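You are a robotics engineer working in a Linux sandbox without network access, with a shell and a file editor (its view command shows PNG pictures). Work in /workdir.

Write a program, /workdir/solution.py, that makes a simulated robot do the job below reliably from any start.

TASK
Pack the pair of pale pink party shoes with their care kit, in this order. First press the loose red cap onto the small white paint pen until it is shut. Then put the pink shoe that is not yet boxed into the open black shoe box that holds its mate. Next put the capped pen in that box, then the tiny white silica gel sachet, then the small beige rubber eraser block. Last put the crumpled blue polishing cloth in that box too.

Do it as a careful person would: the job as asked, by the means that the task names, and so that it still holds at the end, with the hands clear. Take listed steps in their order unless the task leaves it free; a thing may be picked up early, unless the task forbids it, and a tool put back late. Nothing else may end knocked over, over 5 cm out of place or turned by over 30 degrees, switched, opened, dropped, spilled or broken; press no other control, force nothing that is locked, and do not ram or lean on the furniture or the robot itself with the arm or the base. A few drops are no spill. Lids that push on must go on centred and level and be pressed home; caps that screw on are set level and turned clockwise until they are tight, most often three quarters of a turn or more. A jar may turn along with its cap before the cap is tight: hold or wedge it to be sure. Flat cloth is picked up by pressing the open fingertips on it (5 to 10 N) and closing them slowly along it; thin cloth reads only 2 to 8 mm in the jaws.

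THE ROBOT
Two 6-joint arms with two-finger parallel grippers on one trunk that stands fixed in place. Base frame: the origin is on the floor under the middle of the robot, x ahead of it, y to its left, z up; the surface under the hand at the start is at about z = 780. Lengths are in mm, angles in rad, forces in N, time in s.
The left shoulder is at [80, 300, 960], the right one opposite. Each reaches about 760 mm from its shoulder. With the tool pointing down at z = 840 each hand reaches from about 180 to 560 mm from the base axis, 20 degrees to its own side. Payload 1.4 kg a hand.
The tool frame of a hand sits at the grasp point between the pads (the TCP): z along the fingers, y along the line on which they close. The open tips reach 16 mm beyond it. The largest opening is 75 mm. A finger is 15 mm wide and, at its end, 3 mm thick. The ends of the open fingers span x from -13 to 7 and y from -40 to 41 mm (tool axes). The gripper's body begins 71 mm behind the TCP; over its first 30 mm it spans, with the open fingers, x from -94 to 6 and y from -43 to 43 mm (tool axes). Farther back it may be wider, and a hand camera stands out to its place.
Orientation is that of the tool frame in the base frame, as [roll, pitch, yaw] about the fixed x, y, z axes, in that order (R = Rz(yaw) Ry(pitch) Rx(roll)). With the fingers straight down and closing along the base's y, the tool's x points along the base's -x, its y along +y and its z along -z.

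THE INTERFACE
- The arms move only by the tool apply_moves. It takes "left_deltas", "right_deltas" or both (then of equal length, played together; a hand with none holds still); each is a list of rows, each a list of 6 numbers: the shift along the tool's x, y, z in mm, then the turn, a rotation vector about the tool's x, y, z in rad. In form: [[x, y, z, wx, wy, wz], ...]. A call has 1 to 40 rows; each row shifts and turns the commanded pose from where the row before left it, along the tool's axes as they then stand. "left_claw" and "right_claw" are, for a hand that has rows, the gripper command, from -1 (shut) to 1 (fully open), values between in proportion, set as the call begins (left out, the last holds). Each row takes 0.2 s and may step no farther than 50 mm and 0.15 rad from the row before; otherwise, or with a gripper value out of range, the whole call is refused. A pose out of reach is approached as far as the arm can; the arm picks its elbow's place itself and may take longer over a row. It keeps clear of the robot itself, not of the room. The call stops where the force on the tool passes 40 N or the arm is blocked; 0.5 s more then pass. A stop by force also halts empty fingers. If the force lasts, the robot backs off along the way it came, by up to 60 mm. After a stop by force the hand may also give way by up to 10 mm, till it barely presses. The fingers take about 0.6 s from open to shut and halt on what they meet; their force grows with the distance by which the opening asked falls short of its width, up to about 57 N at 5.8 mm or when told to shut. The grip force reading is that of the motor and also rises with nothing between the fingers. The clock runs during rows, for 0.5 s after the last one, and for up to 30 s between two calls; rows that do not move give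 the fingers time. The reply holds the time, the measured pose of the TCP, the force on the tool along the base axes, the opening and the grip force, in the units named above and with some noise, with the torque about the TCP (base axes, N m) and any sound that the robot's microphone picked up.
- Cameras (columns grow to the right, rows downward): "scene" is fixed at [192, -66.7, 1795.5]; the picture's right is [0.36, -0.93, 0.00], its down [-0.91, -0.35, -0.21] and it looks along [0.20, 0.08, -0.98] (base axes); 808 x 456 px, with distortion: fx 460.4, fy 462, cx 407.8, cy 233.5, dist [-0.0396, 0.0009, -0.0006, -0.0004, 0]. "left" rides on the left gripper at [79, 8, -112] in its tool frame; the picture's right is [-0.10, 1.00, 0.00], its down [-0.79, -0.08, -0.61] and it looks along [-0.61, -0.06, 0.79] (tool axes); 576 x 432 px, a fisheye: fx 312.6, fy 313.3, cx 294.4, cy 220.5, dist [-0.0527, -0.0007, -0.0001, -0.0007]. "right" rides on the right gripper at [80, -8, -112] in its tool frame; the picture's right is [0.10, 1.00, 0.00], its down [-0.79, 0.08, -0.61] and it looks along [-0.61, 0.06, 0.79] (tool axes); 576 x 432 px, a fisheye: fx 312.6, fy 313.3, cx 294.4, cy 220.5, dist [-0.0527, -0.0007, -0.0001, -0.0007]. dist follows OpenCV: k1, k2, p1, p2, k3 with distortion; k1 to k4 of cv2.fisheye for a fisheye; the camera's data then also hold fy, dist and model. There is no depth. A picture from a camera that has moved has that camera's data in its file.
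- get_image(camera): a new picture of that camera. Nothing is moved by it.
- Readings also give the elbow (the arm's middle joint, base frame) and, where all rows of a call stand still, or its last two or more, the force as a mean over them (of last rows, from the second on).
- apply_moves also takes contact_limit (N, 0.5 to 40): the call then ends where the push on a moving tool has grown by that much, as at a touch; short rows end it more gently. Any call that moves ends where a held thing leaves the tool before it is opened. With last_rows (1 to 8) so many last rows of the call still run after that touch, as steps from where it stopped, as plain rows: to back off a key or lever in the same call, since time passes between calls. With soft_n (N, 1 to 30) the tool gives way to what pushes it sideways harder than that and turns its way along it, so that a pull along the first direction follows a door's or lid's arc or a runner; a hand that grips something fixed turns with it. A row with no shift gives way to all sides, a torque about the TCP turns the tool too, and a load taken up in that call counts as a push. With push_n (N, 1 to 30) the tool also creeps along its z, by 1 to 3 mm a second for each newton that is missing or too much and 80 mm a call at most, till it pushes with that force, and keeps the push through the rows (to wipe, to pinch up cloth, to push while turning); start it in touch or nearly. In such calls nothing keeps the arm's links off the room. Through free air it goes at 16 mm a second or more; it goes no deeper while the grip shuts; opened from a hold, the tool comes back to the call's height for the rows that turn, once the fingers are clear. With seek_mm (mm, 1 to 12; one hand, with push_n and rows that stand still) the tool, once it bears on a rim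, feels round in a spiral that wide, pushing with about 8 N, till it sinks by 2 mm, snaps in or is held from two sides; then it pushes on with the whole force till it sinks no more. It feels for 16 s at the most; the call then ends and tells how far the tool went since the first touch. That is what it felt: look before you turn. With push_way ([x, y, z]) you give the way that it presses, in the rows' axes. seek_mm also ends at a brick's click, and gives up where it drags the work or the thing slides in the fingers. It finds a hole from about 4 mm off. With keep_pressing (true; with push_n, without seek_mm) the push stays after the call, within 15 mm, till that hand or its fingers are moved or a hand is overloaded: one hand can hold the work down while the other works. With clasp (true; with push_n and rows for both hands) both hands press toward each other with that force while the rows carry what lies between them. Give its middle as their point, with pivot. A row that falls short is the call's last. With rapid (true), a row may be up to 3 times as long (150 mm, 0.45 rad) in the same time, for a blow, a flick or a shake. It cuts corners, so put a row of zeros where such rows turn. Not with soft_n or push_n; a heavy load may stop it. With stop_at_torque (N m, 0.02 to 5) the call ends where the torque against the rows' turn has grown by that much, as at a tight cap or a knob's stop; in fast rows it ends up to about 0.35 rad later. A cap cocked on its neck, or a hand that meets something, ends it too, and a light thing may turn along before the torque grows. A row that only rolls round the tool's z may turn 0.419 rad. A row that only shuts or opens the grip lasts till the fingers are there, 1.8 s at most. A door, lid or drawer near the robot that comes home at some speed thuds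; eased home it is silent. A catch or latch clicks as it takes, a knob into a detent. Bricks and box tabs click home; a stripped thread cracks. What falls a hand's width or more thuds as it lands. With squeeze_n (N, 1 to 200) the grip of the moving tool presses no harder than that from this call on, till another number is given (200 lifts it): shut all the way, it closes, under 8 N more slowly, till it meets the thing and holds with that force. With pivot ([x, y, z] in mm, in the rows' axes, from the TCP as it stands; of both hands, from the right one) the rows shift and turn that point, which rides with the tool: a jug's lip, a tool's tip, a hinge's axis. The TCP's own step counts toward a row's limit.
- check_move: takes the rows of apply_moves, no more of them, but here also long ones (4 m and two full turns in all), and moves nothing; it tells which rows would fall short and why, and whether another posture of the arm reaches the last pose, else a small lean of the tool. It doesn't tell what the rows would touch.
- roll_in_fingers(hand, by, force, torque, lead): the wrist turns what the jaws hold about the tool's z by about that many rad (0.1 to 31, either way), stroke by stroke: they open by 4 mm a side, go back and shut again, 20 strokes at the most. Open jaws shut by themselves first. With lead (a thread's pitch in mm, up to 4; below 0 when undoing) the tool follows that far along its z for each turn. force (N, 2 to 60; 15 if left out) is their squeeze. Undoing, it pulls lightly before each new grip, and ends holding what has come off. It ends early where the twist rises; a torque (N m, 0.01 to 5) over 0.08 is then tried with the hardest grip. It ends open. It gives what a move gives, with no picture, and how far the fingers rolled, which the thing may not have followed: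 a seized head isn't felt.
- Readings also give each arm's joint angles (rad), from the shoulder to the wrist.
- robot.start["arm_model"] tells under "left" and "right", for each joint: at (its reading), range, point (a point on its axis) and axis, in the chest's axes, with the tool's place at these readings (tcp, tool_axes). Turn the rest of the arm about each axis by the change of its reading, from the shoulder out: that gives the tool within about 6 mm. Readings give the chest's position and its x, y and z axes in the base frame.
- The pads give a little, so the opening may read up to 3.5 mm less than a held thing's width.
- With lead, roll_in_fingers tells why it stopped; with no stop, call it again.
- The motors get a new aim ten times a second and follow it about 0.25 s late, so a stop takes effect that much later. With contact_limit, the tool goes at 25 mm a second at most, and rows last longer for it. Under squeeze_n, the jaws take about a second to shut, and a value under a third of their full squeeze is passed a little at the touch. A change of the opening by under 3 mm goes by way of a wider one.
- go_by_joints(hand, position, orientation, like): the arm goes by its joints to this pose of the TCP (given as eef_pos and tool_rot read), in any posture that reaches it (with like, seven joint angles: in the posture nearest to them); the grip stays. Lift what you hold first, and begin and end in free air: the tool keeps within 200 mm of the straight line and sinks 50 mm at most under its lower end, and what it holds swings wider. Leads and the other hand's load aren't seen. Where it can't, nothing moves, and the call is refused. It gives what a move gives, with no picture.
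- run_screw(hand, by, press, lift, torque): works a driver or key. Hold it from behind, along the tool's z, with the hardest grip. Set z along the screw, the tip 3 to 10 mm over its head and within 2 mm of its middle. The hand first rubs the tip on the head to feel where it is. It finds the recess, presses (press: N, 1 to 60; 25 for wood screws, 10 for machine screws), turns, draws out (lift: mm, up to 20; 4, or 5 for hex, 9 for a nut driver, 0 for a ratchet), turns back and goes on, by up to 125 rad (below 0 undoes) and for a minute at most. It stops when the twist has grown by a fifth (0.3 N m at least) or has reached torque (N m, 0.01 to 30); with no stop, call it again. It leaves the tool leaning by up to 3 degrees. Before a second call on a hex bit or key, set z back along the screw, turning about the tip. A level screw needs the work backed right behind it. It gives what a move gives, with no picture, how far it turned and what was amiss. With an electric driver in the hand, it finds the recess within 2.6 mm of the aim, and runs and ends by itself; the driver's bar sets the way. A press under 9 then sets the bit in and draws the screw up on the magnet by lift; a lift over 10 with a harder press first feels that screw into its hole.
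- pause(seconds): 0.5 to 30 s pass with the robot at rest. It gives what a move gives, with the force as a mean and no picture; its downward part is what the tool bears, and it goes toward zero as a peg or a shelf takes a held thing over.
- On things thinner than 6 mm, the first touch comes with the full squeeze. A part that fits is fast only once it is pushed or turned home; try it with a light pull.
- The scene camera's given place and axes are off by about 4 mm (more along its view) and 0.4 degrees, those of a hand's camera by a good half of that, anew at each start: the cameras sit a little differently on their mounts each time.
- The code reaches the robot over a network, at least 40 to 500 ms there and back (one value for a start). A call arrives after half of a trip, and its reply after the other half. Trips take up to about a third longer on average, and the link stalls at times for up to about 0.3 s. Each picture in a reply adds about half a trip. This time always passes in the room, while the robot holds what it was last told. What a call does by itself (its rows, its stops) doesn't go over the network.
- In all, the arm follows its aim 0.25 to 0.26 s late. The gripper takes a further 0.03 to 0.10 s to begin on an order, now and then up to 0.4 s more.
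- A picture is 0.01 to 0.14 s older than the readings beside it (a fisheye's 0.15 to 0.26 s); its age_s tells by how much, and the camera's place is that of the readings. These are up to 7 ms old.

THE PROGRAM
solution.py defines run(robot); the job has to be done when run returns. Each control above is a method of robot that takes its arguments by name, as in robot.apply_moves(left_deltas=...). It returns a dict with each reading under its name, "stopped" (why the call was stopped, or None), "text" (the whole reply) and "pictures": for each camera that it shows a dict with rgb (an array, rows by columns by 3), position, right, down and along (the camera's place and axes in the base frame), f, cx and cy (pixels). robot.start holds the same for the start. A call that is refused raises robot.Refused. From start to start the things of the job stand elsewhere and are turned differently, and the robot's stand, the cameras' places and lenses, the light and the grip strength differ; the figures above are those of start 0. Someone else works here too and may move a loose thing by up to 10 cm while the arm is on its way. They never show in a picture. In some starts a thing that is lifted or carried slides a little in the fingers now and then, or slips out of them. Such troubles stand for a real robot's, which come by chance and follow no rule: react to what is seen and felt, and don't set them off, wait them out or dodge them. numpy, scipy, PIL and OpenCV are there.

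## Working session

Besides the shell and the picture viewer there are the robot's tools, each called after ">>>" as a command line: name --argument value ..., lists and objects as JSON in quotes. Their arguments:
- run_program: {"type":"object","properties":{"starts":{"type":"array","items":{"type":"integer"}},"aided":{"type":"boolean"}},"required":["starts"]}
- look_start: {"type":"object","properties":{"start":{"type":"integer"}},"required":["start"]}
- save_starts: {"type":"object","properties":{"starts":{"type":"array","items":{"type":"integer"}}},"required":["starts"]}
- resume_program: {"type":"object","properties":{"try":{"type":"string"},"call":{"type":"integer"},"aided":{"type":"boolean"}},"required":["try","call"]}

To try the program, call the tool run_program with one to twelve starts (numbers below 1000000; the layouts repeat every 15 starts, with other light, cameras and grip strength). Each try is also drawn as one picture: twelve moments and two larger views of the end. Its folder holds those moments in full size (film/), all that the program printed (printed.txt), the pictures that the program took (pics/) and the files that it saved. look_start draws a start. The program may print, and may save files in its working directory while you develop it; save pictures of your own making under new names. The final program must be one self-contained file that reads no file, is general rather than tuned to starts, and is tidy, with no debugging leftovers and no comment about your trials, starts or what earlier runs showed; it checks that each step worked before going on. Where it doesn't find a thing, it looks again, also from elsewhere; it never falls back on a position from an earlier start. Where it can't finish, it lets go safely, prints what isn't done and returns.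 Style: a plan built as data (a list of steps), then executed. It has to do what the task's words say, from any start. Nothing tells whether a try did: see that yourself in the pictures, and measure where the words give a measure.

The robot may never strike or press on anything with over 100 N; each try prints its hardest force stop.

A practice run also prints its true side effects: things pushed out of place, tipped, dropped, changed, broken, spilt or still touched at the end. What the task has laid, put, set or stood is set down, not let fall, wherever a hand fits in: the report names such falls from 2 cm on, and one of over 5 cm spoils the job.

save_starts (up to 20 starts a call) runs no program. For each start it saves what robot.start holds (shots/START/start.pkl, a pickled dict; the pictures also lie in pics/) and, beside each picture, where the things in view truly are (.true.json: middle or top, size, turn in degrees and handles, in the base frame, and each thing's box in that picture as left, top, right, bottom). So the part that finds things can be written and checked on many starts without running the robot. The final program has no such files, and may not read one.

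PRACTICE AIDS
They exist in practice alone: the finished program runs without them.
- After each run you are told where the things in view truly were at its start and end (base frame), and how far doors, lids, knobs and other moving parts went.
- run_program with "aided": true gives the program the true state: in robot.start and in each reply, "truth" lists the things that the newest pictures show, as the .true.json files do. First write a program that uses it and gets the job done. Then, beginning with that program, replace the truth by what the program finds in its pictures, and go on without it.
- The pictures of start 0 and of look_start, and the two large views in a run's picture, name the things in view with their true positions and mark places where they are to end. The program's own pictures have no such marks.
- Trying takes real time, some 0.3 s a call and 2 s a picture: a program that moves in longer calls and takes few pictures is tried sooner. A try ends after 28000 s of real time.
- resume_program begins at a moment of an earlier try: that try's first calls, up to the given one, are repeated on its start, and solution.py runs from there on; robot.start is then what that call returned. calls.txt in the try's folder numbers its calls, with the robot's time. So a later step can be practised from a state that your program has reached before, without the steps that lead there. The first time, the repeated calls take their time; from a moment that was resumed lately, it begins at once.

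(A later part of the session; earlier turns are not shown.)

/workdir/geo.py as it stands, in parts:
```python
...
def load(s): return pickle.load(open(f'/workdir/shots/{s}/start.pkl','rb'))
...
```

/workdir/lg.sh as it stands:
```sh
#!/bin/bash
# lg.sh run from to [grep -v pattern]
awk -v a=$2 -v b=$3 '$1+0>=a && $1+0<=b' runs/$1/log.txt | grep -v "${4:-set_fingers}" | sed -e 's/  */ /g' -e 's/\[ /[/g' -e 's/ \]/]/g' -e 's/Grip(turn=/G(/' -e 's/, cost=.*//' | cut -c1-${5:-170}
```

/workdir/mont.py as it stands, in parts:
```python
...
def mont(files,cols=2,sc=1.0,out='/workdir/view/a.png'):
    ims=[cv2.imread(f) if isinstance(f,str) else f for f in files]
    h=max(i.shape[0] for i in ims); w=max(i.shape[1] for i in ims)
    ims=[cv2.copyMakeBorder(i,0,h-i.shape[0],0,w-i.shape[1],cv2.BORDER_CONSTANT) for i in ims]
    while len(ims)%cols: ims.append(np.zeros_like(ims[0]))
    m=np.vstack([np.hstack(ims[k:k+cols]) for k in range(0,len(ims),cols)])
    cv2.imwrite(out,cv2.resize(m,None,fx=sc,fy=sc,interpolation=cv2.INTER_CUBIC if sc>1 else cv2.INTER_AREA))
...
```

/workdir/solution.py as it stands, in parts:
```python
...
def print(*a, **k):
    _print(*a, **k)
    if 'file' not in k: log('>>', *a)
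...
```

```bash
cd /workdir; cat src/c_edges.py src/g_cap.py devtail.py; cat sm.py boxes.py; ls runs | tail -30; nproc
```

```text
def rim_samples():
    """Points along the outer edge of the box's rim, and the outward direction at each."""
    half, points, outward = BOX_INNER + BOX_WALL, [], []
    for axis, sign in product((0, 1), (1, -1)):
        normal, along = sign * np.eye(3)[axis], np.eye(3)[1 - axis]
        for step in np.arange(8 - half[1 - axis], half[1 - axis] - 7, 8):
            points.append(normal * half[axis] + along * step + (BOX_RIM - TABLE) * UP)
            outward.append(normal)
    return np.array(points), np.array(outward)


def find_rim(view, box, reach):
    """Rim points whose edge is seen within reach of them, with its pixels and its normals there."""
    points, outward = rim_samples()
    points, outward = box.to_base(points), outward @ yawed(box.yaw).T
    steps = np.arange(-reach - 6, reach + 6.1, 0.5)
    lines = points[:, None] + steps[:, None] * outward[:, None]
    falling = np.r_[np.ones(12), 0, -np.ones(12)][None] / 12
    edge = (cv2.filter2D(view.sample(view.grey, lines), -1, falling)
            - 3 * cv2.blur(1 - view.sample(view.clear, lines), (25, 1)) - 0.003 * abs(steps))[:, 12:-12]
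    seen = edge.max(1) > 0.45
    found = lines[seen, edge[seen].argmax(1) + 12]
    pixels = view.pixels(found)
    normals = (view.pixels(found + np.cross(outward[seen], UP)) - pixels)[:, ::-1] * [1, -1]
    return points[seen], pixels, normals / np.linalg.norm(normals, axis=1, keepdims=True)


class Strip:
    """A picture redrawn along a line in space: rows run along the line, columns across it."""

    STEP = 0.25

    def __init__(self, view, image, origin, way, span, half_width):
        self.origin, self.way = origin, way
        self.side = unit(np.cross(way, origin - view.position))
        self.along = np.arange(span[0], span[1] + 0.01, self.STEP)
        self.across = np.arange(-half_width, half_width + 0.01, self.STEP)
        self.values = view.sample(image, origin + self.along[:, None, None] * way + self.across[:, None] * self.side)

    def point(self, along, across):
        return self.origin + along * self.way + across * self.side

    def mean(self, length, width):
        """The mean over a window around each sample."""
        return cv2.blur(self.values, (int(width / self.STEP) | 1, int(length / self.STEP) | 1))

    def steps(self):
        """How fast the values rise across the line."""
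        return cv2.Sobel(self.values, cv2.CV_32F, 1, 0) / 2

    def fit_axis(self, strength, edges, slack, slant):
        """The axis whose edges (from, to, offset, weight) are the strongest, as a point and a direction."""
        offsets, slopes = np.arange(-slack, slack + 0.01, 0.1), np.arange(-slant, slant, 0.005)
        total = np.zeros((len(slopes), len(offsets)))
        for first, last, offset, weight in edges:
            for row in np.nonzero((self.along >= first) & (self.along <= last))[0][::2]:
                total += weight * np.interp(offsets + offset + slopes[:, None] * self.along[row],
                                            self.across, strength[row])
        slope, offset = np.unravel_index(total.argmax(), total.shape)
        return self.point(0, offsets[offset]), unit(self.way + slopes[slope] * self.side)


def find_nib(view, tip, way, reach):
    """The tip of the held pen's red nib, and the way that the pen points."""
    strip = Strip(view, view.red, tip - 3.5 * way, way, (-reach - 4, reach + 4), reach + 4)
    neck = Strip(view, view.grey, tip - 3.5 * way, way, (-reach - 16, reach - 8), reach + 4)
    merit = (1.4 * strip.mean(6, 2) - 1.9 * strip.mean(7.5, 8)) * ramp(neck.mean(8, 3), 0.1, 0.5)
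    row, col = np.unravel_index(merit.argmax(), merit.shape)
    if merit[row, col] < 0.15:
        raise Trouble("the pen's nib is not seen")
    rows, cols = slice(max(row - 18, 0), row + 19), slice(max(col - 10, 0), col + 11)
    weights = strip.values[rows, cols] * (strip.values[rows, cols] > 0.25 * strip.values[rows, cols].max())
    middle = strip.point(np.average(strip.along[rows], weights=weights.sum(1)),
                         np.average(strip.across[cols], weights=weights.sum(0)))
    strip = Strip(view, np.log(view.rgb + 10), middle, way, (-51, 0), 20)
    edges = [(first, last, sign * radius, 1) for first, last, radius in ((-50, -20, 6.2), (-14, -5, 3.5))
             for sign in (1, -1)]
    middle, way = strip.fit_axis(np.minimum(np.linalg.norm(strip.steps(), axis=2), 0.5), edges, 1, 0.2)
    return middle + 3.5 * way, way


def find_mouth(view, mouth, way, reach):
    """The middle of the held cap's mouth and the way into it, or None where too little of the cap is seen."""
    red = ramp(view.redder, 0.05, 0.75) * ramp(view.rgb[..., 0] - view.rgb[..., 1], 5, 20)
    strip = Strip(view, red, mouth, way, (-reach - 5, reach + 13), reach + 6)
    filled = strip.mean(5, 11)
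    rise = (filled[20:-32] - filled[:-52]) * ramp(filled[52:], 0.05, 0.25)
    row, col = np.unravel_index(rise.argmax(), rise.shape)
    if rise[row, col] < 0.35:
        return None
    strip = Strip(view, red, strip.point(strip.along[row + 10], strip.across[col]), way, (0, 23), 16)
    return strip.fit_axis(strip.steps(), [(2, 22, -6.9, 1), (2, 22, 6.9, -1)], 4, 0.22)


# ---------------------------------------------------------------- capping

class Capping:
    """Joins the pen in the left hand and the cap in the right one, in the air between the arms."""

    MEETING = np.array([330.0, 155.0, 912.0])
    WAY = np.array([0.0, -0.8, 0.6])  # the pen points this way
    PEN_SPIN, CAP_SPIN = np.radians([-8, -97])  # about that, so that the cameras look across each other
    PUSH, RUB, ROUNDS = 3.0, 4.0, 7

    def __init__(self, left, right):
        self.left, self.right = left, right
        self.nib, self.pen_way = left.load.frame.to_base([46, 0, 6.2]), left.load.frame.rotation[:, 0]
        self.mouth, self.cap_way = right.load.frame.position, right.load.frame.rotation[:, 2]
        self.shift, self.bend = np.zeros(3), np.zeros(3)  # where the cameras see the cap, against the readings
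        self.chance = np.random.default_rng(0)

    def holding(self, point, way, spin, gap):
        """The tool frame that brings a held point, and the way through it, onto the meeting line."""
        closing = turn(self.WAY * spin) @ unit(np.cross(self.WAY, UP))
        rotation = Rotation.align_vectors([self.WAY, closing], [way, [0, 1, 0]])[0].as_matrix()
        return Frame(self.MEETING + gap * self.WAY - rotation @ point, rotation)

    def lines(self):
        """The nib's tip, the pen's way, the cap's mouth and the way into it, by the readings."""
        left, right = self.left.frame, self.right.frame
        return (left.to_base(self.nib), left.rotation @ self.pen_way,
                right.to_base(self.mouth), right.rotation @ self.cap_way)

    def gauge(self, reach):
        """Measure with both hand cameras how the cap lies against the pen. False where it is out of view."""
        views = self.left.look(), self.right.look()
        nib, way, mouth, into = self.lines()
        pens = [find_nib(views[0], nib, way, 10), find_nib(views[1], nib - self.shift, way, reach)]
        caps = [find_mouth(views[0], mouth + self.shift, into, reach), find_mouth(views[1], mouth, into, 12)]
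        if caps[1] is None:
            raise Trouble("the cap is not seen in the fingers")
        if caps[0] is None:
            return False
        sides = [unit(np.cross(way, pen[0] - view.position)) for pen, view in zip(pens, views)]
        lengthwise = unit(np.cross(pens[0][0] - views[0].position, sides[0]))
        apart, bent = np.moveaxis(np.array(caps) - pens, 1, 0)
        offset = np.linalg.solve(sides + [lengthwise], np.r_[(apart * sides).sum(1), apart[0] @ lengthwise])
        bend = np.linalg.solve(sides + [way], np.r_[(bent * sides).sum(1), 0])
        self.nib = self.left.frame.inverse.to_base(pens[0][0])
        self.pen_way = pens[0][1] @ self.left.frame.rotation
        self.shift = offset - (mouth - pens[0][0])
        if offset @ way < 18:  # from farther off, too little of the cap is in the picture
            self.bend = bend - (into - pens[0][1])
        return True

    def misfit(self):
        """The gap from the nib to the mouth, the cap's sideways offset, and its turn out of line."""
        nib, way, mouth, into = self.lines()
        offset = mouth + self.shift - nib
        return offset @ way, offset - (offset @ way) * way, np.cross(way, into + self.bend)

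    def meet(self):
        """Bring the cap ever nearer to the pen, till the left camera sees it too."""
        pen = self.holding(self.nib, self.pen_way, self.PEN_SPIN, 0)
        self.left.travel(pen)
        self.left.place(pen)
        self.right.travel(self.holding(self.mouth, self.cap_way, self.CAP_SPIN, 90))
        for gap in (32, 19, 6, -7):
            self.right.move(self.holding(self.mouth, self.cap_way, self.CAP_SPIN, gap), step=10)
            if self.gauge(34):
                return
        raise Trouble("the left camera does not see the cap")

    def mended(self, gap):
        """The right hand's goal, changed by what the cap lacks to stand in line that far ahead of the nib."""
        _, way, mouth, _ = self.lines()
        now, aside, swing = self.misfit()
        return self.right.goal.turned(-swing, mouth).shifted((gap - now) * way - aside)

    def line_up(self, goal):
        """Creep up till the cap arrives in line, each time by the same way so that the joints trail alike."""
        for _ in range(6):
            back = goal.shifted(13 * self.lines()[1])
            self.right.follow(straight(self.right.goal, back, 10) + self.right.settling(back)
                              + straight(back, goal, 3.5) + [goal])
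            if not self.gauge(9):
                raise Trouble("the left camera does not see the cap")
            gap, aside, swing = self.misfit()
            if gap < 8 and np.linalg.norm(aside) < 1.3 and np.linalg.norm(swing) < 0.06:
                break
            goal = self.mended(4.5)

    def bear(self, postures, forces):
        """Let the arms, from these postures, bear against each other; the forces are those on the cap."""
        mouth = self.lines()[2]
        return drive({hand: [hand.chain.pushing(angles, hand.sign * force, mouth) for force in forces]
                      for hand, angles in postures.items()})

    def slide_on(self):
        """Put the cap over the nib and rub it to and fro till the pen's neck slips in. False where it does not."""
        way = self.lines()[1]
        self.right.move(self.right.goal.shifted(-(self.misfit()[0] + 9) * way), step=2.5)
        postures = {hand: hand.chain.solve(hand.aim) for hand in (self.left, self.right)}
        push, side = self.PUSH * way, unit(np.cross(way, UP))
        self.bear(postures, [push / 2, push])
        for _ in range(self.ROUNDS):
            gap, aside, _ = self.misfit()
            if np.linalg.norm(aside) > 6.5:
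                break
            if gap < -16:
                return True
            ends = [push]
            for _ in range(4):
                side = turn(way * (np.pi + self.chance.uniform(-0.9, 0.9))) @ side
                ends.append(push + self.RUB * side)
            self.bear(postures, np.vstack([np.linspace(*pair, 4)[1:] for pair in zip(ends, ends[1:] + [push])]))
        self.bear(postures, [push / 2, 0 * push])
        return False

    def press(self):
        """Press the two together with both arms, then ease off. True where the cap snapped home."""
        way, postures = self.lines()[1], {hand: hand.angles for hand in (self.left, self.right)}
        force, snapped = 3, False
        for harder in (16, 26):
            heard = self.bear(postures, np.outer(np.r_[np.arange(force, harder, 1.5), [harder] * 3], way))["text"]
            force, snapped = harder, "snap" in heard or "click" in heard
            if snapped:
                break
        self.bear(postures, np.outer(np.r_[np.arange(force, 0, -3), 0, 0], way))
        return snapped

    def part(self):
        """Draw the right hand back along the pen."""
        self.right.move(self.right.frame.shifted(60 * self.lines()[1]), step=10)

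    def join(self):
        """True where the pen is shut; the cap is then left on it."""
        try:
            self.meet()
            goal = self.mended(6)
            for _ in range(4):
                self.line_up(goal)
                goal = self.right.goal
                if self.slide_on() and self.press():
                    self.right.load = None
                    self.right.set_fingers(45)
                    return True
            return False
        finally:
            self.part()


# ======== development logging
np.set_printoptions(precision=1, suppress=True, linewidth=220)
_LOG = open('log.txt', 'w', buffering=1); _S = dict(t=0, n=0, truth={}, pic='')
def log(*a): print('%4d %5.1f' % (_S['n'], _S['t']), *a, file=_LOG)
_NAMES = {'paint pen': 'pen', 'pen cap': 'cap', 'right party shoe': 'shoe', 'left party shoe': 'mate', 'silica gel sachet': 'sachet', 'crepe eraser': 'eraser', 'polishing cloth': 'cloth', 'open shoe box': 'box'}
class _Proxy:
    def __init__(s, r): s.r = r; s.start = r.start; s.Refused = r.Refused; s.note(r.start)
    def note(s, r):
        _S['t'] = r.get('t', _S['t'])
        for t in r.get('truth', []):
            k = _NAMES.get(t['name'])
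            if k:
                v = np.array(list(t.get('centre', t.get('top'))) + [t.get('yaw', 0), t.get('tilt', 0)], float); o = _S['truth'].get(k)
                if o is None or abs(v - o).max() > 2.5: _S['truth'][k] = v; log('      T', k, v.astype(int), (np.array(t['corners']).astype(int).tolist(), t.get('top_z')) if k == 'cloth' else '')
    def __getattr__(s, name):
        def call(**a):
            r = getattr(s.r, name)(**a); _S['n'] += 1; s.note(r)
            ex = [l for l in r['text'].split('\n') if l and not l.startswith(('left', 'right', 'chest', 't:', 'truth', 'stops so'))]
            if r['stopped'] or (ex and name != 'get_image'): log('   !!', name, r['stopped'], str(ex)[:400])
            return r
        return call
def _ang(R): return Rotation.from_matrix(R @ DOWN.T).as_euler('ZYX', degrees=True) * [1, -1, 1]
def _fp(p): return None if p is None else '(%.0f %.0f %.0fd s%.2f)' % (p.x, p.y, np.degrees(p.yaw), p.score)
def _wrap(cls, name, say):
    f = getattr(cls, name)
    def g(*a, **k):
        r = f(*a, **k); log(name, *say(r, *a, **k)); return r
    setattr(cls, name, g)
def _hs(h): return (h.side[0], h.frame.position, 'lag', h.reading.position - h.aim.position, np.degrees(turn_vector(h.reading.rotation @ h.aim.rotation.T)), 'w', h.width)
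_wrap(Hand, 'move', lambda r, h, *a, **k: _hs(h)); _wrap(Hand, 'place', lambda r, h, *a, **k: _hs(h)); _wrap(Hand, 'set_fingers', lambda r, h, *a, **k: _hs(h))
_wrap(Hand, 'calibrate', lambda r, h, b: (h.side[0], r, h.frame.position, h.error[:3], np.degrees(h.error[3:])))
_wrap(Shape, 'confirm', lambda r, s, v, p: (_fp(p), '->', _fp(r)))
_wrap(Job, 'survey', lambda r, j: (_fp(j.box), [_fp(p) for p in j.shoes], {t.name: _fp(p) for t, p in j.places.items()}))
_wrap(Terrain, 'choose_grip', lambda g, s, h, t, p: (t.name, h.side, g))
_wrap(Terrain, 'choose_spot', lambda f, s, h, b: (b.from_base(f.position), _ang(f.rotation)))
def _mf(c): g, a, s = c.misfit(); return 'gap %.1f aside %.1f swing %.1f' % (g, np.linalg.norm(a), np.degrees(np.linalg.norm(s))), 'shift', c.shift, 'nib', c.nib
_wrap(Capping, 'gauge', lambda r, c, *a: (r, *_mf(c))); _wrap(Capping, 'bear', lambda r, c, *a: _mf(c)[:1]); _wrap(Capping, 'slide_on', lambda r, c: (r, *_mf(c))); _wrap(Capping, 'press', lambda r, c: (r, *_mf(c)))
_release = Job.release
def _rel(j, h):
    if DEVLOOK: h.look()
    log('release', h.load.thing.name, (h.frame @ h.load.frame).position); _release(j, h)
    if DEVLOOK: h.look()
Job.release = _rel
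_print = print
def print(*a, **k):
    _print(*a, **k)
    if 'file' not in k: log('>>', *a)
import pickle
_vinit = View.__init__
def _vi(s, picture, hidden=()): _vinit(s, picture, hidden); s._raw = picture
View.__init__ = _vi
def _named(): return {k: v for k, v in globals().items() if isinstance(v, (Thing, Shape))} | {'FD': Hand.FIRST_DOUBT}
def _save(job):
    ids = {id(v): k for k, v in _named().items()}
    class P(pickle.Pickler):
        def persistent_id(s, o):
            if isinstance(o, _Proxy): return 'robot'
            if isinstance(o, View): return ('view', o._raw)
            if isinstance(o, (Job, Hand, Chain, Frame, Pose, Load, Grip)): return ('obj', type(o).__name__, id(o), None if id(o) in seen else seen.add(id(o)) or vars(o))
            return ids.get(id(o))
    seen = set(); job.left.readings.pop('pictures', None)
    with open('ck%03d.pkl' % _S['n'], 'wb') as f: P(f).dump(job)
def _load(path, robot):
    objs = {}
    class U(pickle.Unpickler):
        def persistent_load(s, p):
            if p == 'robot': return robot
            if isinstance(p, str): return _named()[p]
            if p[0] == 'view': return View(p[1])
            o = objs.setdefault(p[2], object.__new__(globals()[p[1]]))
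            if p[3] is not None: vars(o).update(p[3])
            return o
    return U(open(path, 'rb')).load()
for _name in ('survey', 'pick'):
    def _ck(f):
        def g(j, *a): f(j, *a); _save(j)
        return g
    setattr(Job, _name, _ck(getattr(Job, _name)))
_run = run
DEVLOOK, STEPS, RESUME, EXPERIMENT = True, None, None, None
def run(robot):
    try:
        if STEPS is None and EXPERIMENT is None: return _run(_Proxy(robot))
        robot = _Proxy(robot)
        if RESUME: _S['n'] = RESUME[1]
        job = _load('/workdir/runs/%s/ck%03d.pkl' % RESUME, robot) if RESUME else Job(robot)
        if EXPERIMENT: EXPERIMENT(job)
        for i in STEPS or []: print('Done:' if carry_out(job, PLAN[i]) else 'FAILED:', PLAN[i].words)
    except Exception:
        import traceback; log(traceback.format_exc()); raise
import sys,re
for r in sys.argv[1:]:
    L=[re.sub(r' +',' ',l).replace('[ ','[').replace(' ]',']').strip() for l in open(f'runs/{r}/log.txt')]
    print('==',r); T={}; spot=''; pend=None; last=''
    for l in L:
        w=l.split(' ')
        if len(w)<3: continue
        if w[2]=='T': T[w[3]]=l.split('[')[1].split(']')[0]
        elif w[2]=='choose_spot': spot=l.split('choose_spot')[1]
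        elif w[2]=='move': last=l.split('move')[1].split('] [')[0]+']'
        elif w[2]=='release':
            k='pen' if 'pen' in l else w[3]; pend=(k,f'{w[0]} {k}{spot} |{last} | {T.get(k)}'); spot=''
        elif w[2]=='survey' and pend: print(pend[1],'->',T.get(pend[0])); pend=None
        elif w[2]=='>>' and w[3]!='Done:' or (w[2]=='!!' and 'snap' not in l and 'stops so' not in l): print('   ',l[:200])
import sys,glob; from geo import *; from mont import mont
def crop(f,x=411,y=-57,res=.9,z=825):
    c=loadpic(f[:-4]); return ortho(c,x-165,x+175,y-115,y+115,z,res)[...,::-1].copy()
if __name__=='__main__':
    ims=[]; n=int(sys.argv[1])
    for r in sys.argv[2:]:
        s=int(r.split('start')[1])%15; x=461 if s==2 else 411; y=-7 if s in(0,5,9) else -57
        fs=sorted(glob.glob(f'runs/{r}/pics/*_scene.png'))[-n:]
        for f in fs:
            im=crop(f,x,y); cv2.putText(im,r[4:]+' '+f.split('/')[-1][:3],(3,14),0,.5,(0,255,255),1); ims.append(im)
    mont(ims,min(len(ims),6) if n==1 else n)
002_start1
003_start1
006_start1
007_start1
008_start1
009_start1
010_start1
011_start1
012_start0
013_start0
013_start1
014_start0
014_start1
014_start2
015_start0
015_start1
016_start0
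016_start1
016_start2
016_start3
017_start2
017_start4
017_start5
017_start6
017_start7
018_start2
019_start2
2
```

View /workdir/start0/pics/000_scene.png

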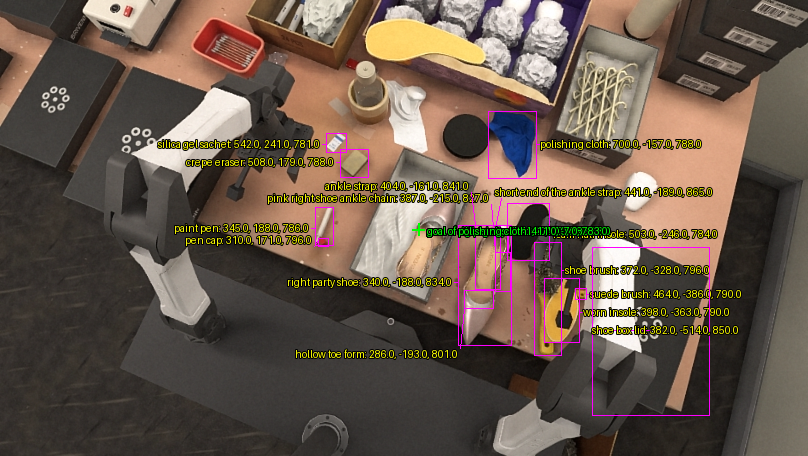

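```bash
cd /workdir; python3 sm.py 017_start2 017_start4 017_start5 017_start6 017_start7; python3 boxes.py 1 017_start2 017_start4 017_start5 017_start6 017_start7 016_start0; cat mont.py geo.py | head -80; cat mock.py | head -120
```

```text
== 017_start2
55 pen | l [410.7 140. 798.6] lag [3.4 -2.3 5.6] | 395 141 791 -87 90 -> 395 142 787 -88 90
78 shoe | r [398. -7.8 848.7] lag [0.5 -4.7 6.7] | 460 -19 844 -94 7 -> 460 -16 843 -94 5
101 pen [0. -3.1 53.2] [-100.4 14. 15.] | l [473.1 -54.8 833.6] lag [2.6 -2.4 9.3] | 472 -42 818 166 89 -> 457 -41 809 -11 88
124 sachet [97.1 3.1 43.6] [-100.4 38. 15.] | l [570.9 -52.1 822.5] lag [3. -1.7 7.8] | 568 -50 798 -1 26 -> 559 -51 796 -22 22
    132 295.6 >> put the eraser into the box: the eraser is not where it was seen
    149 331.6 >> put the eraser into the box: the eraser is not in the fingers, which read 0.0 mm
    157 345.2 >> FAILED: put the eraser into the box
    162 360.4 >> put the cloth into the box: the fingers met something above the cloth
    173 383.4 >> put the cloth into the box: the cloth is not where it was seen
    181 396.5 >> FAILED: put the cloth into the box
== 017_start4
69 pen | l [339.3 147.5 796.6] lag [2.8 -0.8 3.6] | 344 140 787 -88 90 -> 344 140 787 -88 90
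92 shoe | r [327.7 -7.6 848.9] lag [0.7 -4.4 6.1] | 398 -13 849 -90 1 -> 395 -11 846 -91 4
    97 209.5 >> put the shoe into the box: the shoe in the box is not seen
    104 219.9 >> put the shoe into the box: the shoe in the box is not seen
    104 219.9 >> FAILED: put the shoe into the box
122 pen [109.3 9.3 39.2] [-105.8 26. 15.] | l [512.7 -47.3 818.8] lag [1.8 -1.1 8.7] | 523 -53 810 -152 101 -> 540 -51 791 178 90
145 sachet [91.1 9.3 49.2] [-105.8 14. 15.] | l [493.7 -48.1 827.5] lag [0.4 -1.6 7.3] | 505 -56 813 168 15 -> 511 -42 799 135 37
168 eraser [0. -34. 61.9] [-105.8 14. 15.] | l [399. -84.9 839.5] lag [-1.2 0.2 6.6] | 411 -95 826 -102 14 -> 411 -94 821 -105 27
189 cloth [69.5 6.5 72.] [36.1 32. 0.] | r [472.4 -47.3 850.] lag [0.8 0.7 7.] | 510 -25 822 0 0 -> 511 -31 816 0 0
== 017_start5
59 pen | l [348.9 174.1 796.8] lag [1.4 -1.7 3.8] | 344 185 789 -87 90 -> 344 186 787 -90 90
83 shoe | r [487.1 13.8 844.3] lag [-1.6 -0.6 1.6] | 402 30 844 87 9 -> 402 29 844 87 6
    88 200.1 >> put the shoe into the box: the shoe in the box is not seen
    95 211.3 >> put the shoe into the box: the shoe in the box is not seen
    95 211.3 >> FAILED: put the shoe into the box
113 pen [-12.1 15.4 54.7] [-86.8 14. 0.] | l [403.5 -0.9 832.2] lag [1. 0.3 6.5] | 398 12 824 174 89 -> 395 13 817 -91 92
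136 sachet [-97.1 52.5 61.7] [-71.8 22. 0.] | l [319.6 33.7 841.1] lag [1.6 -3.4 8.4] | 316 38 828 18 1 -> 311 65 806 2 127
159 eraser [-30.4 40.1 70.3] [-86.7 14. 0.] | l [386.4 23.9 851.9] lag [1.8 -0.4 10.7] | 381 34 839 -87 1 -> 385 34 832 -90 11
    167 401.1 >> put the eraser into the box: the eraser is not where it was seen
    178 426.2 >> put the eraser into the box: the eraser is not where it was seen
    178 426.2 >> FAILED: put the eraser into the box
194 cloth [3. -13. 68.2] [-51.4 32. 0.] | r [417.7 -28. 846.3] lag [0.5 1.9 7.2] | 427 -42 828 0 0 -> 431 -39 829 0 0
== 017_start6
61 pen | l [335.9 134.7 795.7] lag [0.8 -0.9 1.7] | 342 138 787 -92 89 -> 341 140 787 -89 90
85 shoe | r [479.4 -27.8 853.1] lag [0.6 2.1 10.8] | 406 -25 848 87 6 -> 410 -29 845 88 4
    90 191.8 >> put the shoe into the box: the shoe in the box is not seen
    97 203.4 >> put the shoe into the box: the shoe in the box is not seen
    97 203.4 >> FAILED: put the shoe into the box
115 pen [-0. 15.4 56.3] [-76.5 14. 0.] | l [403.7 -46.8 835.8] lag [1.2 -1.6 8.6] | 411 -46 822 -172 87 -> 403 -48 816 148 83
    125 272.1 >> put the sachet into the box: the sachet is not where it was seen
    150 331.4 >> put the sachet into the box: the sachet met something high in the box
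    157 344.5 >> FAILED: put the sachet into the box
160 sachet [-103.2 34. 29.5] [-76.5 14. -15.] | l [314.9 144.9 798.1] lag [1.5 -2.7 4.2] | 328 148 784 78 1 -> 327 149 781 79 0
183 eraser [-85. 27.8 66.8] [-91.4 6. 0.] | l [319. -43.6 866.5] lag [-0.1 -13.6 28.7] | 324 -48 854 -4 3 -> 326 -62 811 -16 70
204 cloth [-15.1 -13. 77.1] [-55.1 37. 0.] | r [388.3 -71.8 854.4] lag [0.7 1.4 6.3] | 417 -93 838 0 0 -> 413 -86 826 0 0
== 017_start7
53 pen | l [347. 136.6 796.5] lag [2. -0.9 3.5] | 344 135 788 -90 90 -> 344 135 788 -90 90
77 shoe | r [484.2 -28.3 853.5] lag [-2.3 -0.4 9.1] | 399 -22 849 86 8 -> 401 -25 847 86 7
    82 180.7 >> put the shoe into the box: the shoe in the box is not seen
    89 190.9 >> put the shoe into the box: the shoe in the box is not seen
    89 190.9 >> FAILED: put the shoe into the box
107 pen [-6.1 15.4 55.5] [-90.6 14. 0.] | l [406.4 -43.7 834.8] lag [2. -1.8 8.3] | 408 -39 826 178 90 -> 403 -41 819 17 83
130 sachet [-103.2 46.3 58.8] [-60.6 14. 0.] | l [311. -10.6 842.2] lag [2.8 -2.5 12.4] | 314 -13 828 29 3 -> 312 -10 809 28 52
153 eraser [36.4 40.1 66.7] [-90.6 30. 0.] | l [450.5 -16.4 861.5] lag [3.1 1.3 23.8] | 452 -6 855 -91 2 -> 448 -7 836 -92 32
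174 cloth [-3. -13. 66.1] [-40.3 32. 0.] | r [407.8 -69.2 842.6] lag [1.3 1.2 5.5] | 424 -90 829 0 0 -> 423 -93 830 0 0
    182 406.8 >> put the cloth into the box: the cloth is not where it was seen
    193 428.1 >> put the cloth into the box: the cloth is not where it was seen
    193 428.1 >> FAILED: put the cloth into the box
import cv2,numpy as np,sys
def mont(files,cols=2,sc=1.0,out='/workdir/view/a.png'):
    ims=[cv2.imread(f) if isinstance(f,str) else f for f in files]
    h=max(i.shape[0] for i in ims); w=max(i.shape[1] for i in ims)
    ims=[cv2.copyMakeBorder(i,0,h-i.shape[0],0,w-i.shape[1],cv2.BORDER_CONSTANT) for i in ims]
    while len(ims)%cols: ims.append(np.zeros_like(ims[0]))
    m=np.vstack([np.hstack(ims[k:k+cols]) for k in range(0,len(ims),cols)])
    cv2.imwrite(out,cv2.resize(m,None,fx=sc,fy=sc,interpolation=cv2.INTER_CUBIC if sc>1 else cv2.INTER_AREA))
if __name__=='__main__': mont(sys.argv[3:],int(sys.argv[1]),float(sys.argv[2]))
import numpy as np, cv2, pickle, json
def project(cam,P):
    P=np.asarray(P,float).reshape(-1,3)
    R=np.array([cam['right'],cam['down'],cam['along']],float)
    q=(P-np.array(cam['position']))@R.T
    d=cam['dist']
    x=q[:,0]/q[:,2]; y=q[:,1]/q[:,2]
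    if cam['model']=='fisheye':
        r=np.hypot(q[:,0],q[:,1]); th=np.arctan2(r,q[:,2])
        thd=th*(1+d[0]*th**2+d[1]*th**4+d[2]*th**6+d[3]*th**8)
        s=thd/np.maximum(r,1e-9); xd=q[:,0]*s; yd=q[:,1]*s
    else:
        r2=x*x+y*y; k=1+d[0]*r2+d[1]*r2**2+d[4]*r2**3
        xd=x*k+2*d[2]*x*y+d[3]*(r2+2*x*x); yd=y*k+d[2]*(r2+2*y*y)+2*d[3]*x*y
    return np.stack([cam['f']*xd+cam['cx'],cam['fy']*yd+cam['cy']],1)
def ortho(cam,x0,x1,y0,y1,z,res=1.0):
    xs=np.arange(x1,x0,-res); ys=np.arange(y1,y0,-res)
    X,Y=np.meshgrid(xs,ys,indexing='ij')
    uv=project(cam,np.stack([X,Y,np.full_like(X,z)],-1)).reshape(X.shape+(2,)).astype(np.float32)
    return cv2.remap(cam['rgb'],uv[...,0],uv[...,1],cv2.INTER_CUBIC)
def load(s): return pickle.load(open(f'/workdir/shots/{s}/start.pkl','rb'))
def truth(s,c='scene'): return {t['name']:t for t in json.load(open(f'/workdir/shots/{s}/pics/000_{c}.true.json'))['things']}
def loadpic(path):
    c=json.load(open(path+'.json')); c['rgb']=cv2.imread(path+'.png')[...,::-1].copy()
    for k in ('position','right','down','along','dist'): c[k]=np.array(c[k],float)
    return c
def corners(t):
    a=np.radians(t['yaw']); sx,sy,sz=t['size']; c=np.array(t['centre'])
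    ex=np.array([np.cos(a),np.sin(a),0]); ey=np.array([-np.sin(a),np.cos(a),0])
    return np.array([c+i*sx/2*ex+j*sy/2*ey+[0,0,sz/2] for i,j in((1,1),(1,-1),(-1,-1),(-1,1))])
def overlay(cam,T,sc=1.5):
    im=cv2.resize(cam['rgb'][...,::-1].copy(),None,fx=sc,fy=sc,interpolation=cv2.INTER_CUBIC)
    def pl(P,closed=True,col=(0,255,0)):
        P=np.array(P,float)
        if closed: P=np.vstack([P,P[:1]])
        Q=np.vstack([np.linspace(P[i],P[i+1],12) for i in range(len(P)-1)])
        cv2.polylines(im,[(((project(cam,Q)+.5)*sc-.5)*16).astype(np.int32)],False,col,1,cv2.LINE_AA,4)
    for n in('silica gel sachet','crepe eraser'):
        if n in T: pl(corners(T[n]))
    p=np.array(T['paint pen']['centre']); d=np.array([np.cos(.035),np.sin(.035),0])*45.5
    pl([p-d,p+d],False)
    b=T['open shoe box']; pl(corners(dict(centre=[b['top'][0],b['top'][1],822],size=[174,287,84],yaw=-92)))
    return im
import lib, sys, time
from lib import *; from geo import load
np.set_printoptions(precision=1,suppress=True,linewidth=200)
class Mock:
    class Refused(Exception): pass
    def __init__(s,n):
        s.start=load(n); s.ch={k:Chain(s.start,k) for k in('left','right')}; s.t=0; s.calls=0; s.pics=0
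        s.fr={k:Frame(np.array(s.start[k+'_eef_pos']),Rotation.from_euler('xyz',s.start[k+'_tool_rot']).as_matrix()) for k in s.ch}; s.w={'left':75,'right':75}; s.next=0
    def reply(s):
        r=dict(stopped=None,text='heard: snap',pictures=s.start['pictures']); s.calls+=1
        for k,f in s.fr.items():
            q=s.ch[k].solve(f); q=np.zeros(6) if q is None else q
            r[k+'_eef_pos']=f.position; r[k+'_tool_rot']=Rotation.from_matrix(f.rotation).as_euler('xyz'); r[k+'_joint angles']=np.insert(q,2,0); r[k+'_gripper_width']=s.w[k]
        return r
    def apply_moves(s,**a):
        for k in s.ch:
            rows=a.get(k+'_deltas',[]); assert len(rows)<=40
            for r in rows:
                r=np.array(r); assert np.linalg.norm(r[:3])<=50 and np.linalg.norm(r[3:])<=.15,r
                s.fr[k]=s.fr[k]@Frame(r[:3],turn(r[3:]))
                if s.ch[k].solve(s.fr[k]) is None: print('   unreachable',k,s.fr[k].position)
            if k+'_claw' in a: s.w[k]=s.next if a[k+'_claw']==-1 else (a[k+'_claw']+1)*37.5
        s.t+=.7+.2*max(len(a.get(k+'_deltas',[])) for k in s.ch); return s.reply()
    def pause(s,seconds): s.t+=seconds; return s.reply()
    def get_image(s,camera): s.pics+=1; s.t+=.4; return s.reply()
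    def go_by_joints(s,**a): return s.reply()
def ang(R):
    e=Rotation.from_matrix(R@DOWN.T).as_euler('ZYX',degrees=True); return e*[1,-1,1]
Shape.confirm=lambda s,v,p:p; BluePatch.confirm=staticmethod(lambda v,p:p)
def cal(s,b): s.doubt=Hand.LATER_DOUBT; s.robot.pics+=1; return True
Hand.calibrate=cal; Capping.gauge=lambda s,r:None
cg=Terrain.choose_grip
def cg2(s,h,t,p):
    g=cg(s,h,t,p); h.robot.next=np.mean(g.width); f=t.grasp(p,g); print('  grip',t.name,h.side,f.position,ang(f.rotation),'w',g.width); return g
Terrain.choose_grip=cg2
cs=Terrain.choose_spot
def cs2(s,h,b):
    t=time.time(); f=cs(s,h,b); print('       spot',b.from_base(f.position),ang(f.rotation),'%.1fs'%(time.time()-t)); return f
Terrain.choose_spot=cs2
sv=Job.survey
def sv2(s):
    sv(s)
    if SHUT_PEN in s.loose: s.places[SHUT_PEN]=Job.search(s,s.scene,OPEN_PEN)
    for t in s.let_go: s.places[t]=None
    if LOOSE_SHOE in s.let_go: s.shoes.append(s.mockshoe)
Job.survey=sv2
rl=Job.release
def rl2(s,h):
    if h.load.thing is LOOSE_SHOE:
        f=h.frame@h.load.frame; s.mockshoe=Pose(*f.position[:2],np.arctan2(*f.rotation[1::-1,0])); print('       shoe',s.box.from_base(f.position),np.degrees(s.mockshoe.yaw).round())
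    rl(s,h)
Job.release=rl2
lib.print=lambda *a:None if a[0]=='Done:' else print(*a)
for n in map(int,sys.argv[1:]):
    print('start',n); m=Mock(n); t=time.time(); run(m); print('  time %.0f calls %d pics %d cpu %.0f'%(m.t,m.calls,m.pics,time.time()-t))
```

View /workdir/view/a.png

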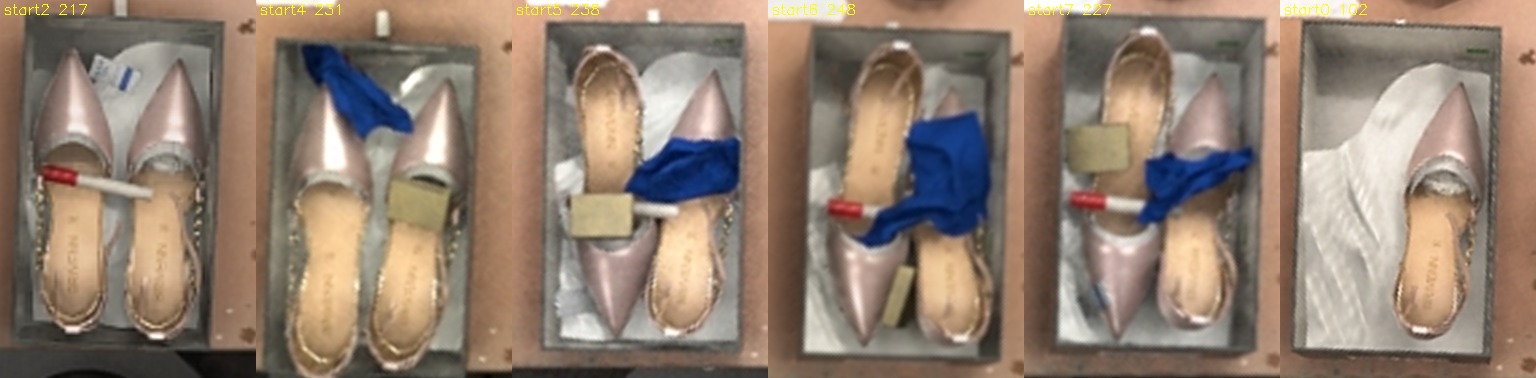

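```bash
cd /workdir; cat runs/019_start2/log.txt | cut -c1-220 | head -60; echo; tail -30 solution.py | cut -c1-200; python3 - <<'E'
from geo import *
s=load(0); print({k:np.round(v,2).tolist() for k,v in s['arm_model']['left'].items()})
E
```

```text
   1   2.6 move l [558.2 138.6 914.3] lag [0.3 0.6 2.4] [-0.2 -0.3 -0.1] w 75.0
   2   3.9 move l [548.4 143.1 954.9] lag [17.  -5.2  7.2] [-1.5 -4.7  0.1] w 75.0
   4   7.5 move l [554.9 140.2 896.1] lag [ -3.    2.2 -15.8] [1.1 2.3 0.1] w 75.0
   5   9.1 move l [633.2 115.8 934.9] lag [ 3.3 -0.9 13.4] [-0.6 -1.7 -0. ] w 75.0
   7  13.2 move l [554.3 140.  895.6] lag [ -3.6   2.  -16.3] [1.1 2.8 0.1] w 75.0
   8  14.9 move l [646.7 111.2 949.6] lag [ 1.7 -0.7 15.6] [-0.9 -2.2 -0.1] w 75.0
  10  19.1 move l [552.9 142.  902.8] lag [-5.   4.  -9.1] [0.6 1.7 0.2] w 75.0
  11  20.6 move l [511.7 155.6 958.3] lag [14.2 -3.6  1.5] [-1.3 -3.8  0.1] w 75.0
  13  24.7 move l [555.1 139.5 906.6] lag [-2.8  1.5 -5.3] [0.4 0.5 0.2] w 75.0
  14  26.7 move l [428.6 180.6 945.5] lag [ 2.2 -1.3 -6.2] [-0.3 -0.1 -0. ] w 75.0
  16  30.9 move l [557.1 139.3 915.9] lag [-0.8  1.3  4. ] [ 0.2 -0.3  0. ] w 75.0

            return o
    return U(open(path, 'rb')).load()
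for _name in ('survey', 'pick'):
    def _ck(f):
        def g(j, *a): f(j, *a); _save(j)
        return g
    setattr(Job, _name, _ck(getattr(Job, _name)))
_run = run
DEVLOOK, STEPS, RESUME, EXPERIMENT = True, None, None, None
def run(robot):
    try:
        if STEPS is None and EXPERIMENT is None: return _run(_Proxy(robot))
        robot = _Proxy(robot)
        if RESUME: _S['n'] = RESUME[1]
        job = _load('/workdir/runs/%s/ck%03d.pkl' % RESUME, robot) if RESUME else Job(robot)
        if EXPERIMENT: EXPERIMENT(job)
        for i in STEPS or []: print('Done:' if carry_out(job, PLAN[i]) else 'FAILED:', PLAN[i].words)
    except Exception:
        import traceback; log(traceback.format_exc()); raise

def EXPERIMENT(job):
    h=job.left; r=job.robot
    def say(tag): _print(tag,np.round(h.angles,2).tolist(),h.reading.position-h.aim.position,h.readings['left_force'],h.readings['t'])
    base=h.chain.frame(np.array([.31,.9,.8,1.08,1.64,.32]))
    h.move(base); say('base')
    for q in ([.31,1.0,.45,1.45,1.65,.32],[.31,1.1,.45,1.0,1.65,.32],[.31,1.15,.33,1.0,1.65,.32],[.31,.9,.6,1.5,1.65,.32],[.31,.7,1.0,1.5,1.65,.32]):
        h.move(h.chain.frame(np.array(q))); say(q)
        h.readings.update(r.pause(seconds=1.5)); say('   pause')
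        h.move(base); say('   base')
Traceback (most recent call last):
  File "<stdin>", line 2, in <module>
numpy._core._exceptions._UFuncOutputCastingError: Cannot cast ufunc 'multiply' output from dtype('float64') to dtype('bool') with casting rule 'same_kind'
```

```bash
cd /workdir; ./lg.sh 017_start2 125 190 "set_fingers" 200
```

```text
 125 275.4 T sachet [564 -50 797 -8 23] 
 126 277.8 T sachet [559 -51 796 -22 22] 
 126 277.8 move l [568.3 -49.8 856.3] lag [0.4 0.6 -9.9] [0.3 0.8 0.] w 31.7
 129 285.5 survey (471 -49 -2d s0.83) ['(463 -90 -6d s0.55)', '(472 -8 2d s0.53)'] {'capped pen': None, 'shoe': None, 'sachet': None, 'eraser': '(572 146 0d s0.83)', 'cloth': '(702 -230 0d s1.00)'}
 129 285.5 >> Done: put the sachet into the box
 129 285.5 choose_grip eraser left G(0, lean=14, width=(34, 45)
 130 292.8 T eraser [572 197 788 172 0] 
 131 295.6 place l [571.9 145.8 864.2] lag [1.8 -0.5 -2.8] [0.1 0.1 -0.1] w 75.0
 132 295.6 confirm (572 146 0d s0.83) -> None
 132 295.6 >> put the eraser into the box: the eraser is not where it was seen
 135 300.3 move r [279.2 -401.6 1008.7] lag [-0.8 -1.6 -1.3] [-0. 0.2 -0.2] w 74.7
 137 303.4 move l [586.7 141.3 956.8] lag [31.9 -9.6 11.8] [-2.8 -8. -0.2] w 75.0
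 138 305.1 !! go_by_joints stopped (left hand): the force on the tool passed its limit at 40 N (the readings are from after the stop); the commanded pose is now the measured one ['stops so far: 1, the
 139 309.2 !! apply_moves None ['stops so far: 1, the hardest at 40 N']
 140 309.2 survey (471 -49 -2d s0.83) ['(463 -90 -6d s0.55)', '(472 -8 2d s0.52)'] {'capped pen': None, 'shoe': None, 'sachet': None, 'eraser': '(586 204 -8d s0.84)', 'cloth': '(702 -230 0d s1.00)'}
 140 309.2 choose_grip eraser left G(0, lean=14, width=(34, 45)
 141 317.1 !! apply_moves None ['stops so far: 1, the hardest at 40 N']
 142 319.7 !! apply_moves None ['stops so far: 1, the hardest at 40 N']
 142 319.7 place l [609.4 196. 833.5] lag [25.8 -7.9 -33.5] [-0.9 -2.1 -0.1] w 75.0
 143 319.7 confirm (586 204 -8d s0.84) -> (592 204 -9d s0.94)
 144 323.1 !! apply_moves None ['stops so far: 1, the hardest at 40 N']
 144 323.1 place l [617.4 195.1 798.3] lag [27.4 -9.2 -28.7] [-0.7 -2.4 -0.1] w 75.0
 145 323.1 confirm (592 204 -9d s0.94) -> (594 204 -7d s0.91)
 146 326.3 !! apply_moves None ['stops so far: 1, the hardest at 40 N']
 146 326.3 place l [621.5 194.5 797.1] lag [29.3 -9.4 -9.9] [-0.7 -3.2 -0.5] w 69.0
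 147 327.8 !! apply_moves None ['stops so far: 1, the hardest at 40 N']
 147 327.8 move l [621.1 194.6 796.] lag [28.9 -9.3 2.] [-0.7 -3.2 -0.5] w 69.0
 148 330.5 !! apply_moves None ['stops so far: 1, the hardest at 40 N']
 149 331.6 !! apply_moves None ['stops so far: 1, the hardest at 40 N']
 149 331.6 >> put the eraser into the box: the eraser is not in the fingers, which read 0.0 mm
 150 333.7 !! apply_moves None ['stops so far: 1, the hardest at 40 N']
 151 335.2 !! apply_moves None ['stops so far: 1, the hardest at 40 N']
 152 336.4 !! apply_moves None ['stops so far: 1, the hardest at 40 N']
 152 336.4 move r [279.5 -401.3 1008.8] lag [-0.5 -1.3 -1.2] [0.2 0. -0.2] w 74.7
 153 337.3 !! go_by_joints None ['stops so far: 1, the hardest at 40 N']
 154 340.5 T eraser [564 198 788 172 0] 
 154 340.5 !! apply_moves None ['stops so far: 1, the hardest at 40 N']
 154 340.5 move l [590.1 202.4 896.9] lag [21.5 -5.8 -48.1] [-0.5 -0.5 -0.1] w 12.0
 155 341.5 !! go_by_joints None ['stops so far: 1, the hardest at 40 N']
 156 345.2 !! apply_moves None ['stops so far: 1, the hardest at 40 N']
 157 345.2 survey (471 -49 -2d s0.83) ['(463 -90 -6d s0.55)', '(472 -8 2d s0.52)'] {'capped pen': None, 'shoe': None, 'sachet': None, 'eraser': '(577 205 -8d s0.83)', 'cloth': '(702 -230 0d s1.00)'}
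 157 345.2 >> FAILED: put the eraser into the box
 157 345.2 choose_grip cloth right G(0, lean=37, width=(0.8, 45)
 158 352.3 !! apply_moves None ['stops so far: 1, the hardest at 40 N']
 159 354.9 !! apply_moves None ['stops so far: 1, the hardest at 40 N']
 159 354.9 place r [693.8 -230.5 865.8] lag [-1. -0.5 -0.6] [-0.1 0.1 0.1] w 74.7
 161 358.5 !! apply_moves None ['stops so far: 1, the hardest at 40 N']
 161 358.5 place r [695.1 -229.5 811.1] lag [0.3 0.5 4.7] [-0.2 -0.2 0.] w 69.0
 162 360.4 !! apply_moves None ['stops so far: 1, the hardest at 40 N']
 162 360.4 move r [698.5 -229.4 806.6] lag [3.7 0.6 24.2] [0.1 -0.8 0.2] w 69.0
 162 360.4 >> put the cloth into the box: the fingers met something above the cloth
 163 362.0 !! apply_moves None ['stops so far: 1, the hardest at 40 N']
 164 363.6 !! apply_moves None ['stops so far: 1, the hardest at 40 N']
 165 366.7 !! apply_moves None ['stops so far: 1, the hardest at 40 N']
 165 366.7 move r [689.5 -229.1 958.8] lag [2.7 1.8 13.8] [0.4 -1.9 0.1] w 74.9
 166 367.7 !! go_by_joints None ['stops so far: 1, the hardest at 40 N']
 167 371.9 !! apply_moves None ['stops so far: 1, the hardest at 40 N']
 168 373.0 !! apply_moves None ['stops so far: 1, the hardest at 40 N']
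 168 373.0 move l [281.2 400.5 1008.9] lag [1.2 0.5 -1.1] [-0.1 0.2 0.] w 24.0
 169 374.0 !! go_by_joints None ['stops so far: 1, the hardest at 40 N']
 170 374.0 survey (471 -49 -2d s0.83) ['(463 -90 -6d s0.54)', '(472 -8 2d s0.53)'] {'capped pen': None, 'shoe': None, 'sachet': None, 'eraser': '(577 205 -8d s0.83)', 'cloth': '(702 -230 0d s1.00)'}
 170 374.0 choose_grip cloth right G(-15, lean=37, width=(0.8, 45)
 171 380.9 !! apply_moves None ['stops so far: 1, the hardest at 40 N']
 172 383.4 !! apply_moves None ['stops so far: 1, the hardest at 40 N']
 172 383.4 place r [695. -227.2 868.7] lag [-0. 0.9 2.3] [-0.1 -0.1 -0.1] w 74.9
 173 383.4 >> put the cloth into the box: the cloth is not where it was seen
 174 385.4 !! apply_moves None ['stops so far: 1, the hardest at 40 N']
 175 386.9 !! apply_moves None ['stops so far: 1, the hardest at 40 N']
 176 389.1 !! apply_moves None ['stops so far: 1, the hardest at 40 N']
 176 389.1 move r [680.8 -229.2 951.5] lag [1.7 0.7 6.5] [0.3 -1.1 0.] w 74.9
 177 390.0 !! go_by_joints None ['stops so far: 1, the hardest at 40 N']
 178 394.4 !! apply_moves None ['stops so far: 1, the hardest at 40 N']
 179 395.5 !! apply_moves None ['stops so far: 1, the hardest at 40 N']
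 179 395.5 move l [280.5 400.1 1009.] lag [0.5 0.1 -1.] [-0.3 0.2 -0.1] w 36.0
 180 396.5 !! go_by_joints None ['stops so far: 1, the hardest at 40 N']
 181 396.5 survey (471 -49 -2d s0.83) ['(463 -90 -6d s0.54)', '(472 -8 2d s0.53)'] {'capped pen': None, 'shoe': None, 'sachet': None, 'eraser': '(577 206 -8d s0.83)', 'cloth': '(702 -230 0d s1.00)'}
 181 396.5 >> FAILED: put the cloth into the box
```

```bash
cd /workdir; python3 - <<'E'
from geo import *
s=load(0); m=s['arm_model']['left']; print(m['range'], m['at'])
import glob
print(sorted(glob.glob('runs/017_start2/pics/*right.png'))[-4:])
from mont import mont
mont(sorted(glob.glob('runs/017_start2/pics/*right.png'))[-2:],2)
E
ls /workdir/runs/019_start2; cat runs/019_start2/printed.txt | cut -c1-200
```

```text
[[-2.58309, 3.01942], [-1.53589, 2.05949], [0.0, 0.0], [0.03491, 3.05433], [-1.53589, 1.53589], [0.03491, 3.10669], [-2.05949, 2.05949]] [0.00506, 0.46408, 0.0, 1.62787, 1.04632, 1.57551, -0.00471]
['runs/017_start2/pics/101_right.png', 'runs/017_start2/pics/104_right.png', 'runs/017_start2/pics/194_right.png', 'runs/017_start2/pics/208_right.png']
calls.txt
film
film.png
log.txt
pics
printed.txt
solution.py
base [0.31, 0.89, 0.81, 1.08, 1.64, 0.32] [0.3 0.6 2.4] [3.4, -1.3, 1.1] 2.6
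[0.31, 1.0, 0.45, 1.45, 1.65, 0.32] [0.31, 0.98, 0.48, 1.36, 1.65, 0.32] [17.  -5.2  7.2] [-12.2, 3.9, -6.3] 3.9
   pause [0.31, 0.97, 0.48, 1.34, 1.65, 0.32] [20.9 -6.6  9.4] [-12.4, 4.0, -4.5] 6.2
   base [0.31, 0.94, 0.78, 1.1, 1.65, 0.32] [ -3.    2.2 -15.8] [13.6, -4.8, 2.3] 7.5
[0.31, 1.1, 0.45, 1.0, 1.65, 0.32] [0.31, 1.09, 0.43, 1.0, 1.65, 0.32] [ 3.3 -0.9 13.4] [-11.2, 4.4, -1.7] 9.1
   pause [0.31, 1.1, 0.46, 1.01, 1.65, 0.32] [-3.7  1.3 -2.4] [-23.4, 6.6, -7.4] 11.3
   base [0.31, 0.96, 0.76, 1.12, 1.64, 0.32] [ -3.6   2.  -16.3] [11.3, -4.5, 2.3] 13.2
[0.31, 1.15, 0.33, 1.0, 1.65, 0.32] [0.31, 1.07, 0.45, 0.92, 1.65, 0.32] [ 1.7 -0.7 15.6] [-13.2, 4.4, -2.7] 14.9
   pause [0.31, 1.09, 0.45, 0.94, 1.65, 0.32] [-2.   0.6  2.8] [-15.5, 5.5, -3.3] 17.1
   base [0.31, 0.9, 0.82, 1.08, 1.64, 0.32] [-5.   4.  -9.1] [12.7, -4.6, 1.7] 19.1
[0.31, 0.9, 0.6, 1.5, 1.65, 0.32] [0.31, 0.88, 0.63, 1.42, 1.65, 0.32] [14.2 -3.6  1.5] [-8.1, 2.3, -5.5] 20.6
   pause [0.31, 0.88, 0.63, 1.42, 1.65, 0.32] [14.  -4.6  1.6] [-5.8, 1.5, -3.2] 22.9
   base [0.31, 0.89, 0.83, 1.06, 1.64, 0.32] [-2.8  1.5 -5.3] [12.8, -4.1, 0.9] 24.7
[0.31, 0.7, 1.0, 1.5, 1.65, 0.32] [0.31, 0.7, 1.02, 1.48, 1.65, 0.32] [ 2.2 -1.3 -6.2] [5.0, -1.8, 0.9] 26.7
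   pause [0.31, 0.7, 1.02, 1.48, 1.65, 0.32] [ 2.1 -1.3 -6.2] [5.6, -1.8, 1.0] 28.9
   base [0.31, 0.89, 0.81, 1.08, 1.65, 0.32] [-0.8  1.3  4. ] [-13.1, 4.6, -3.0] 30.9
```

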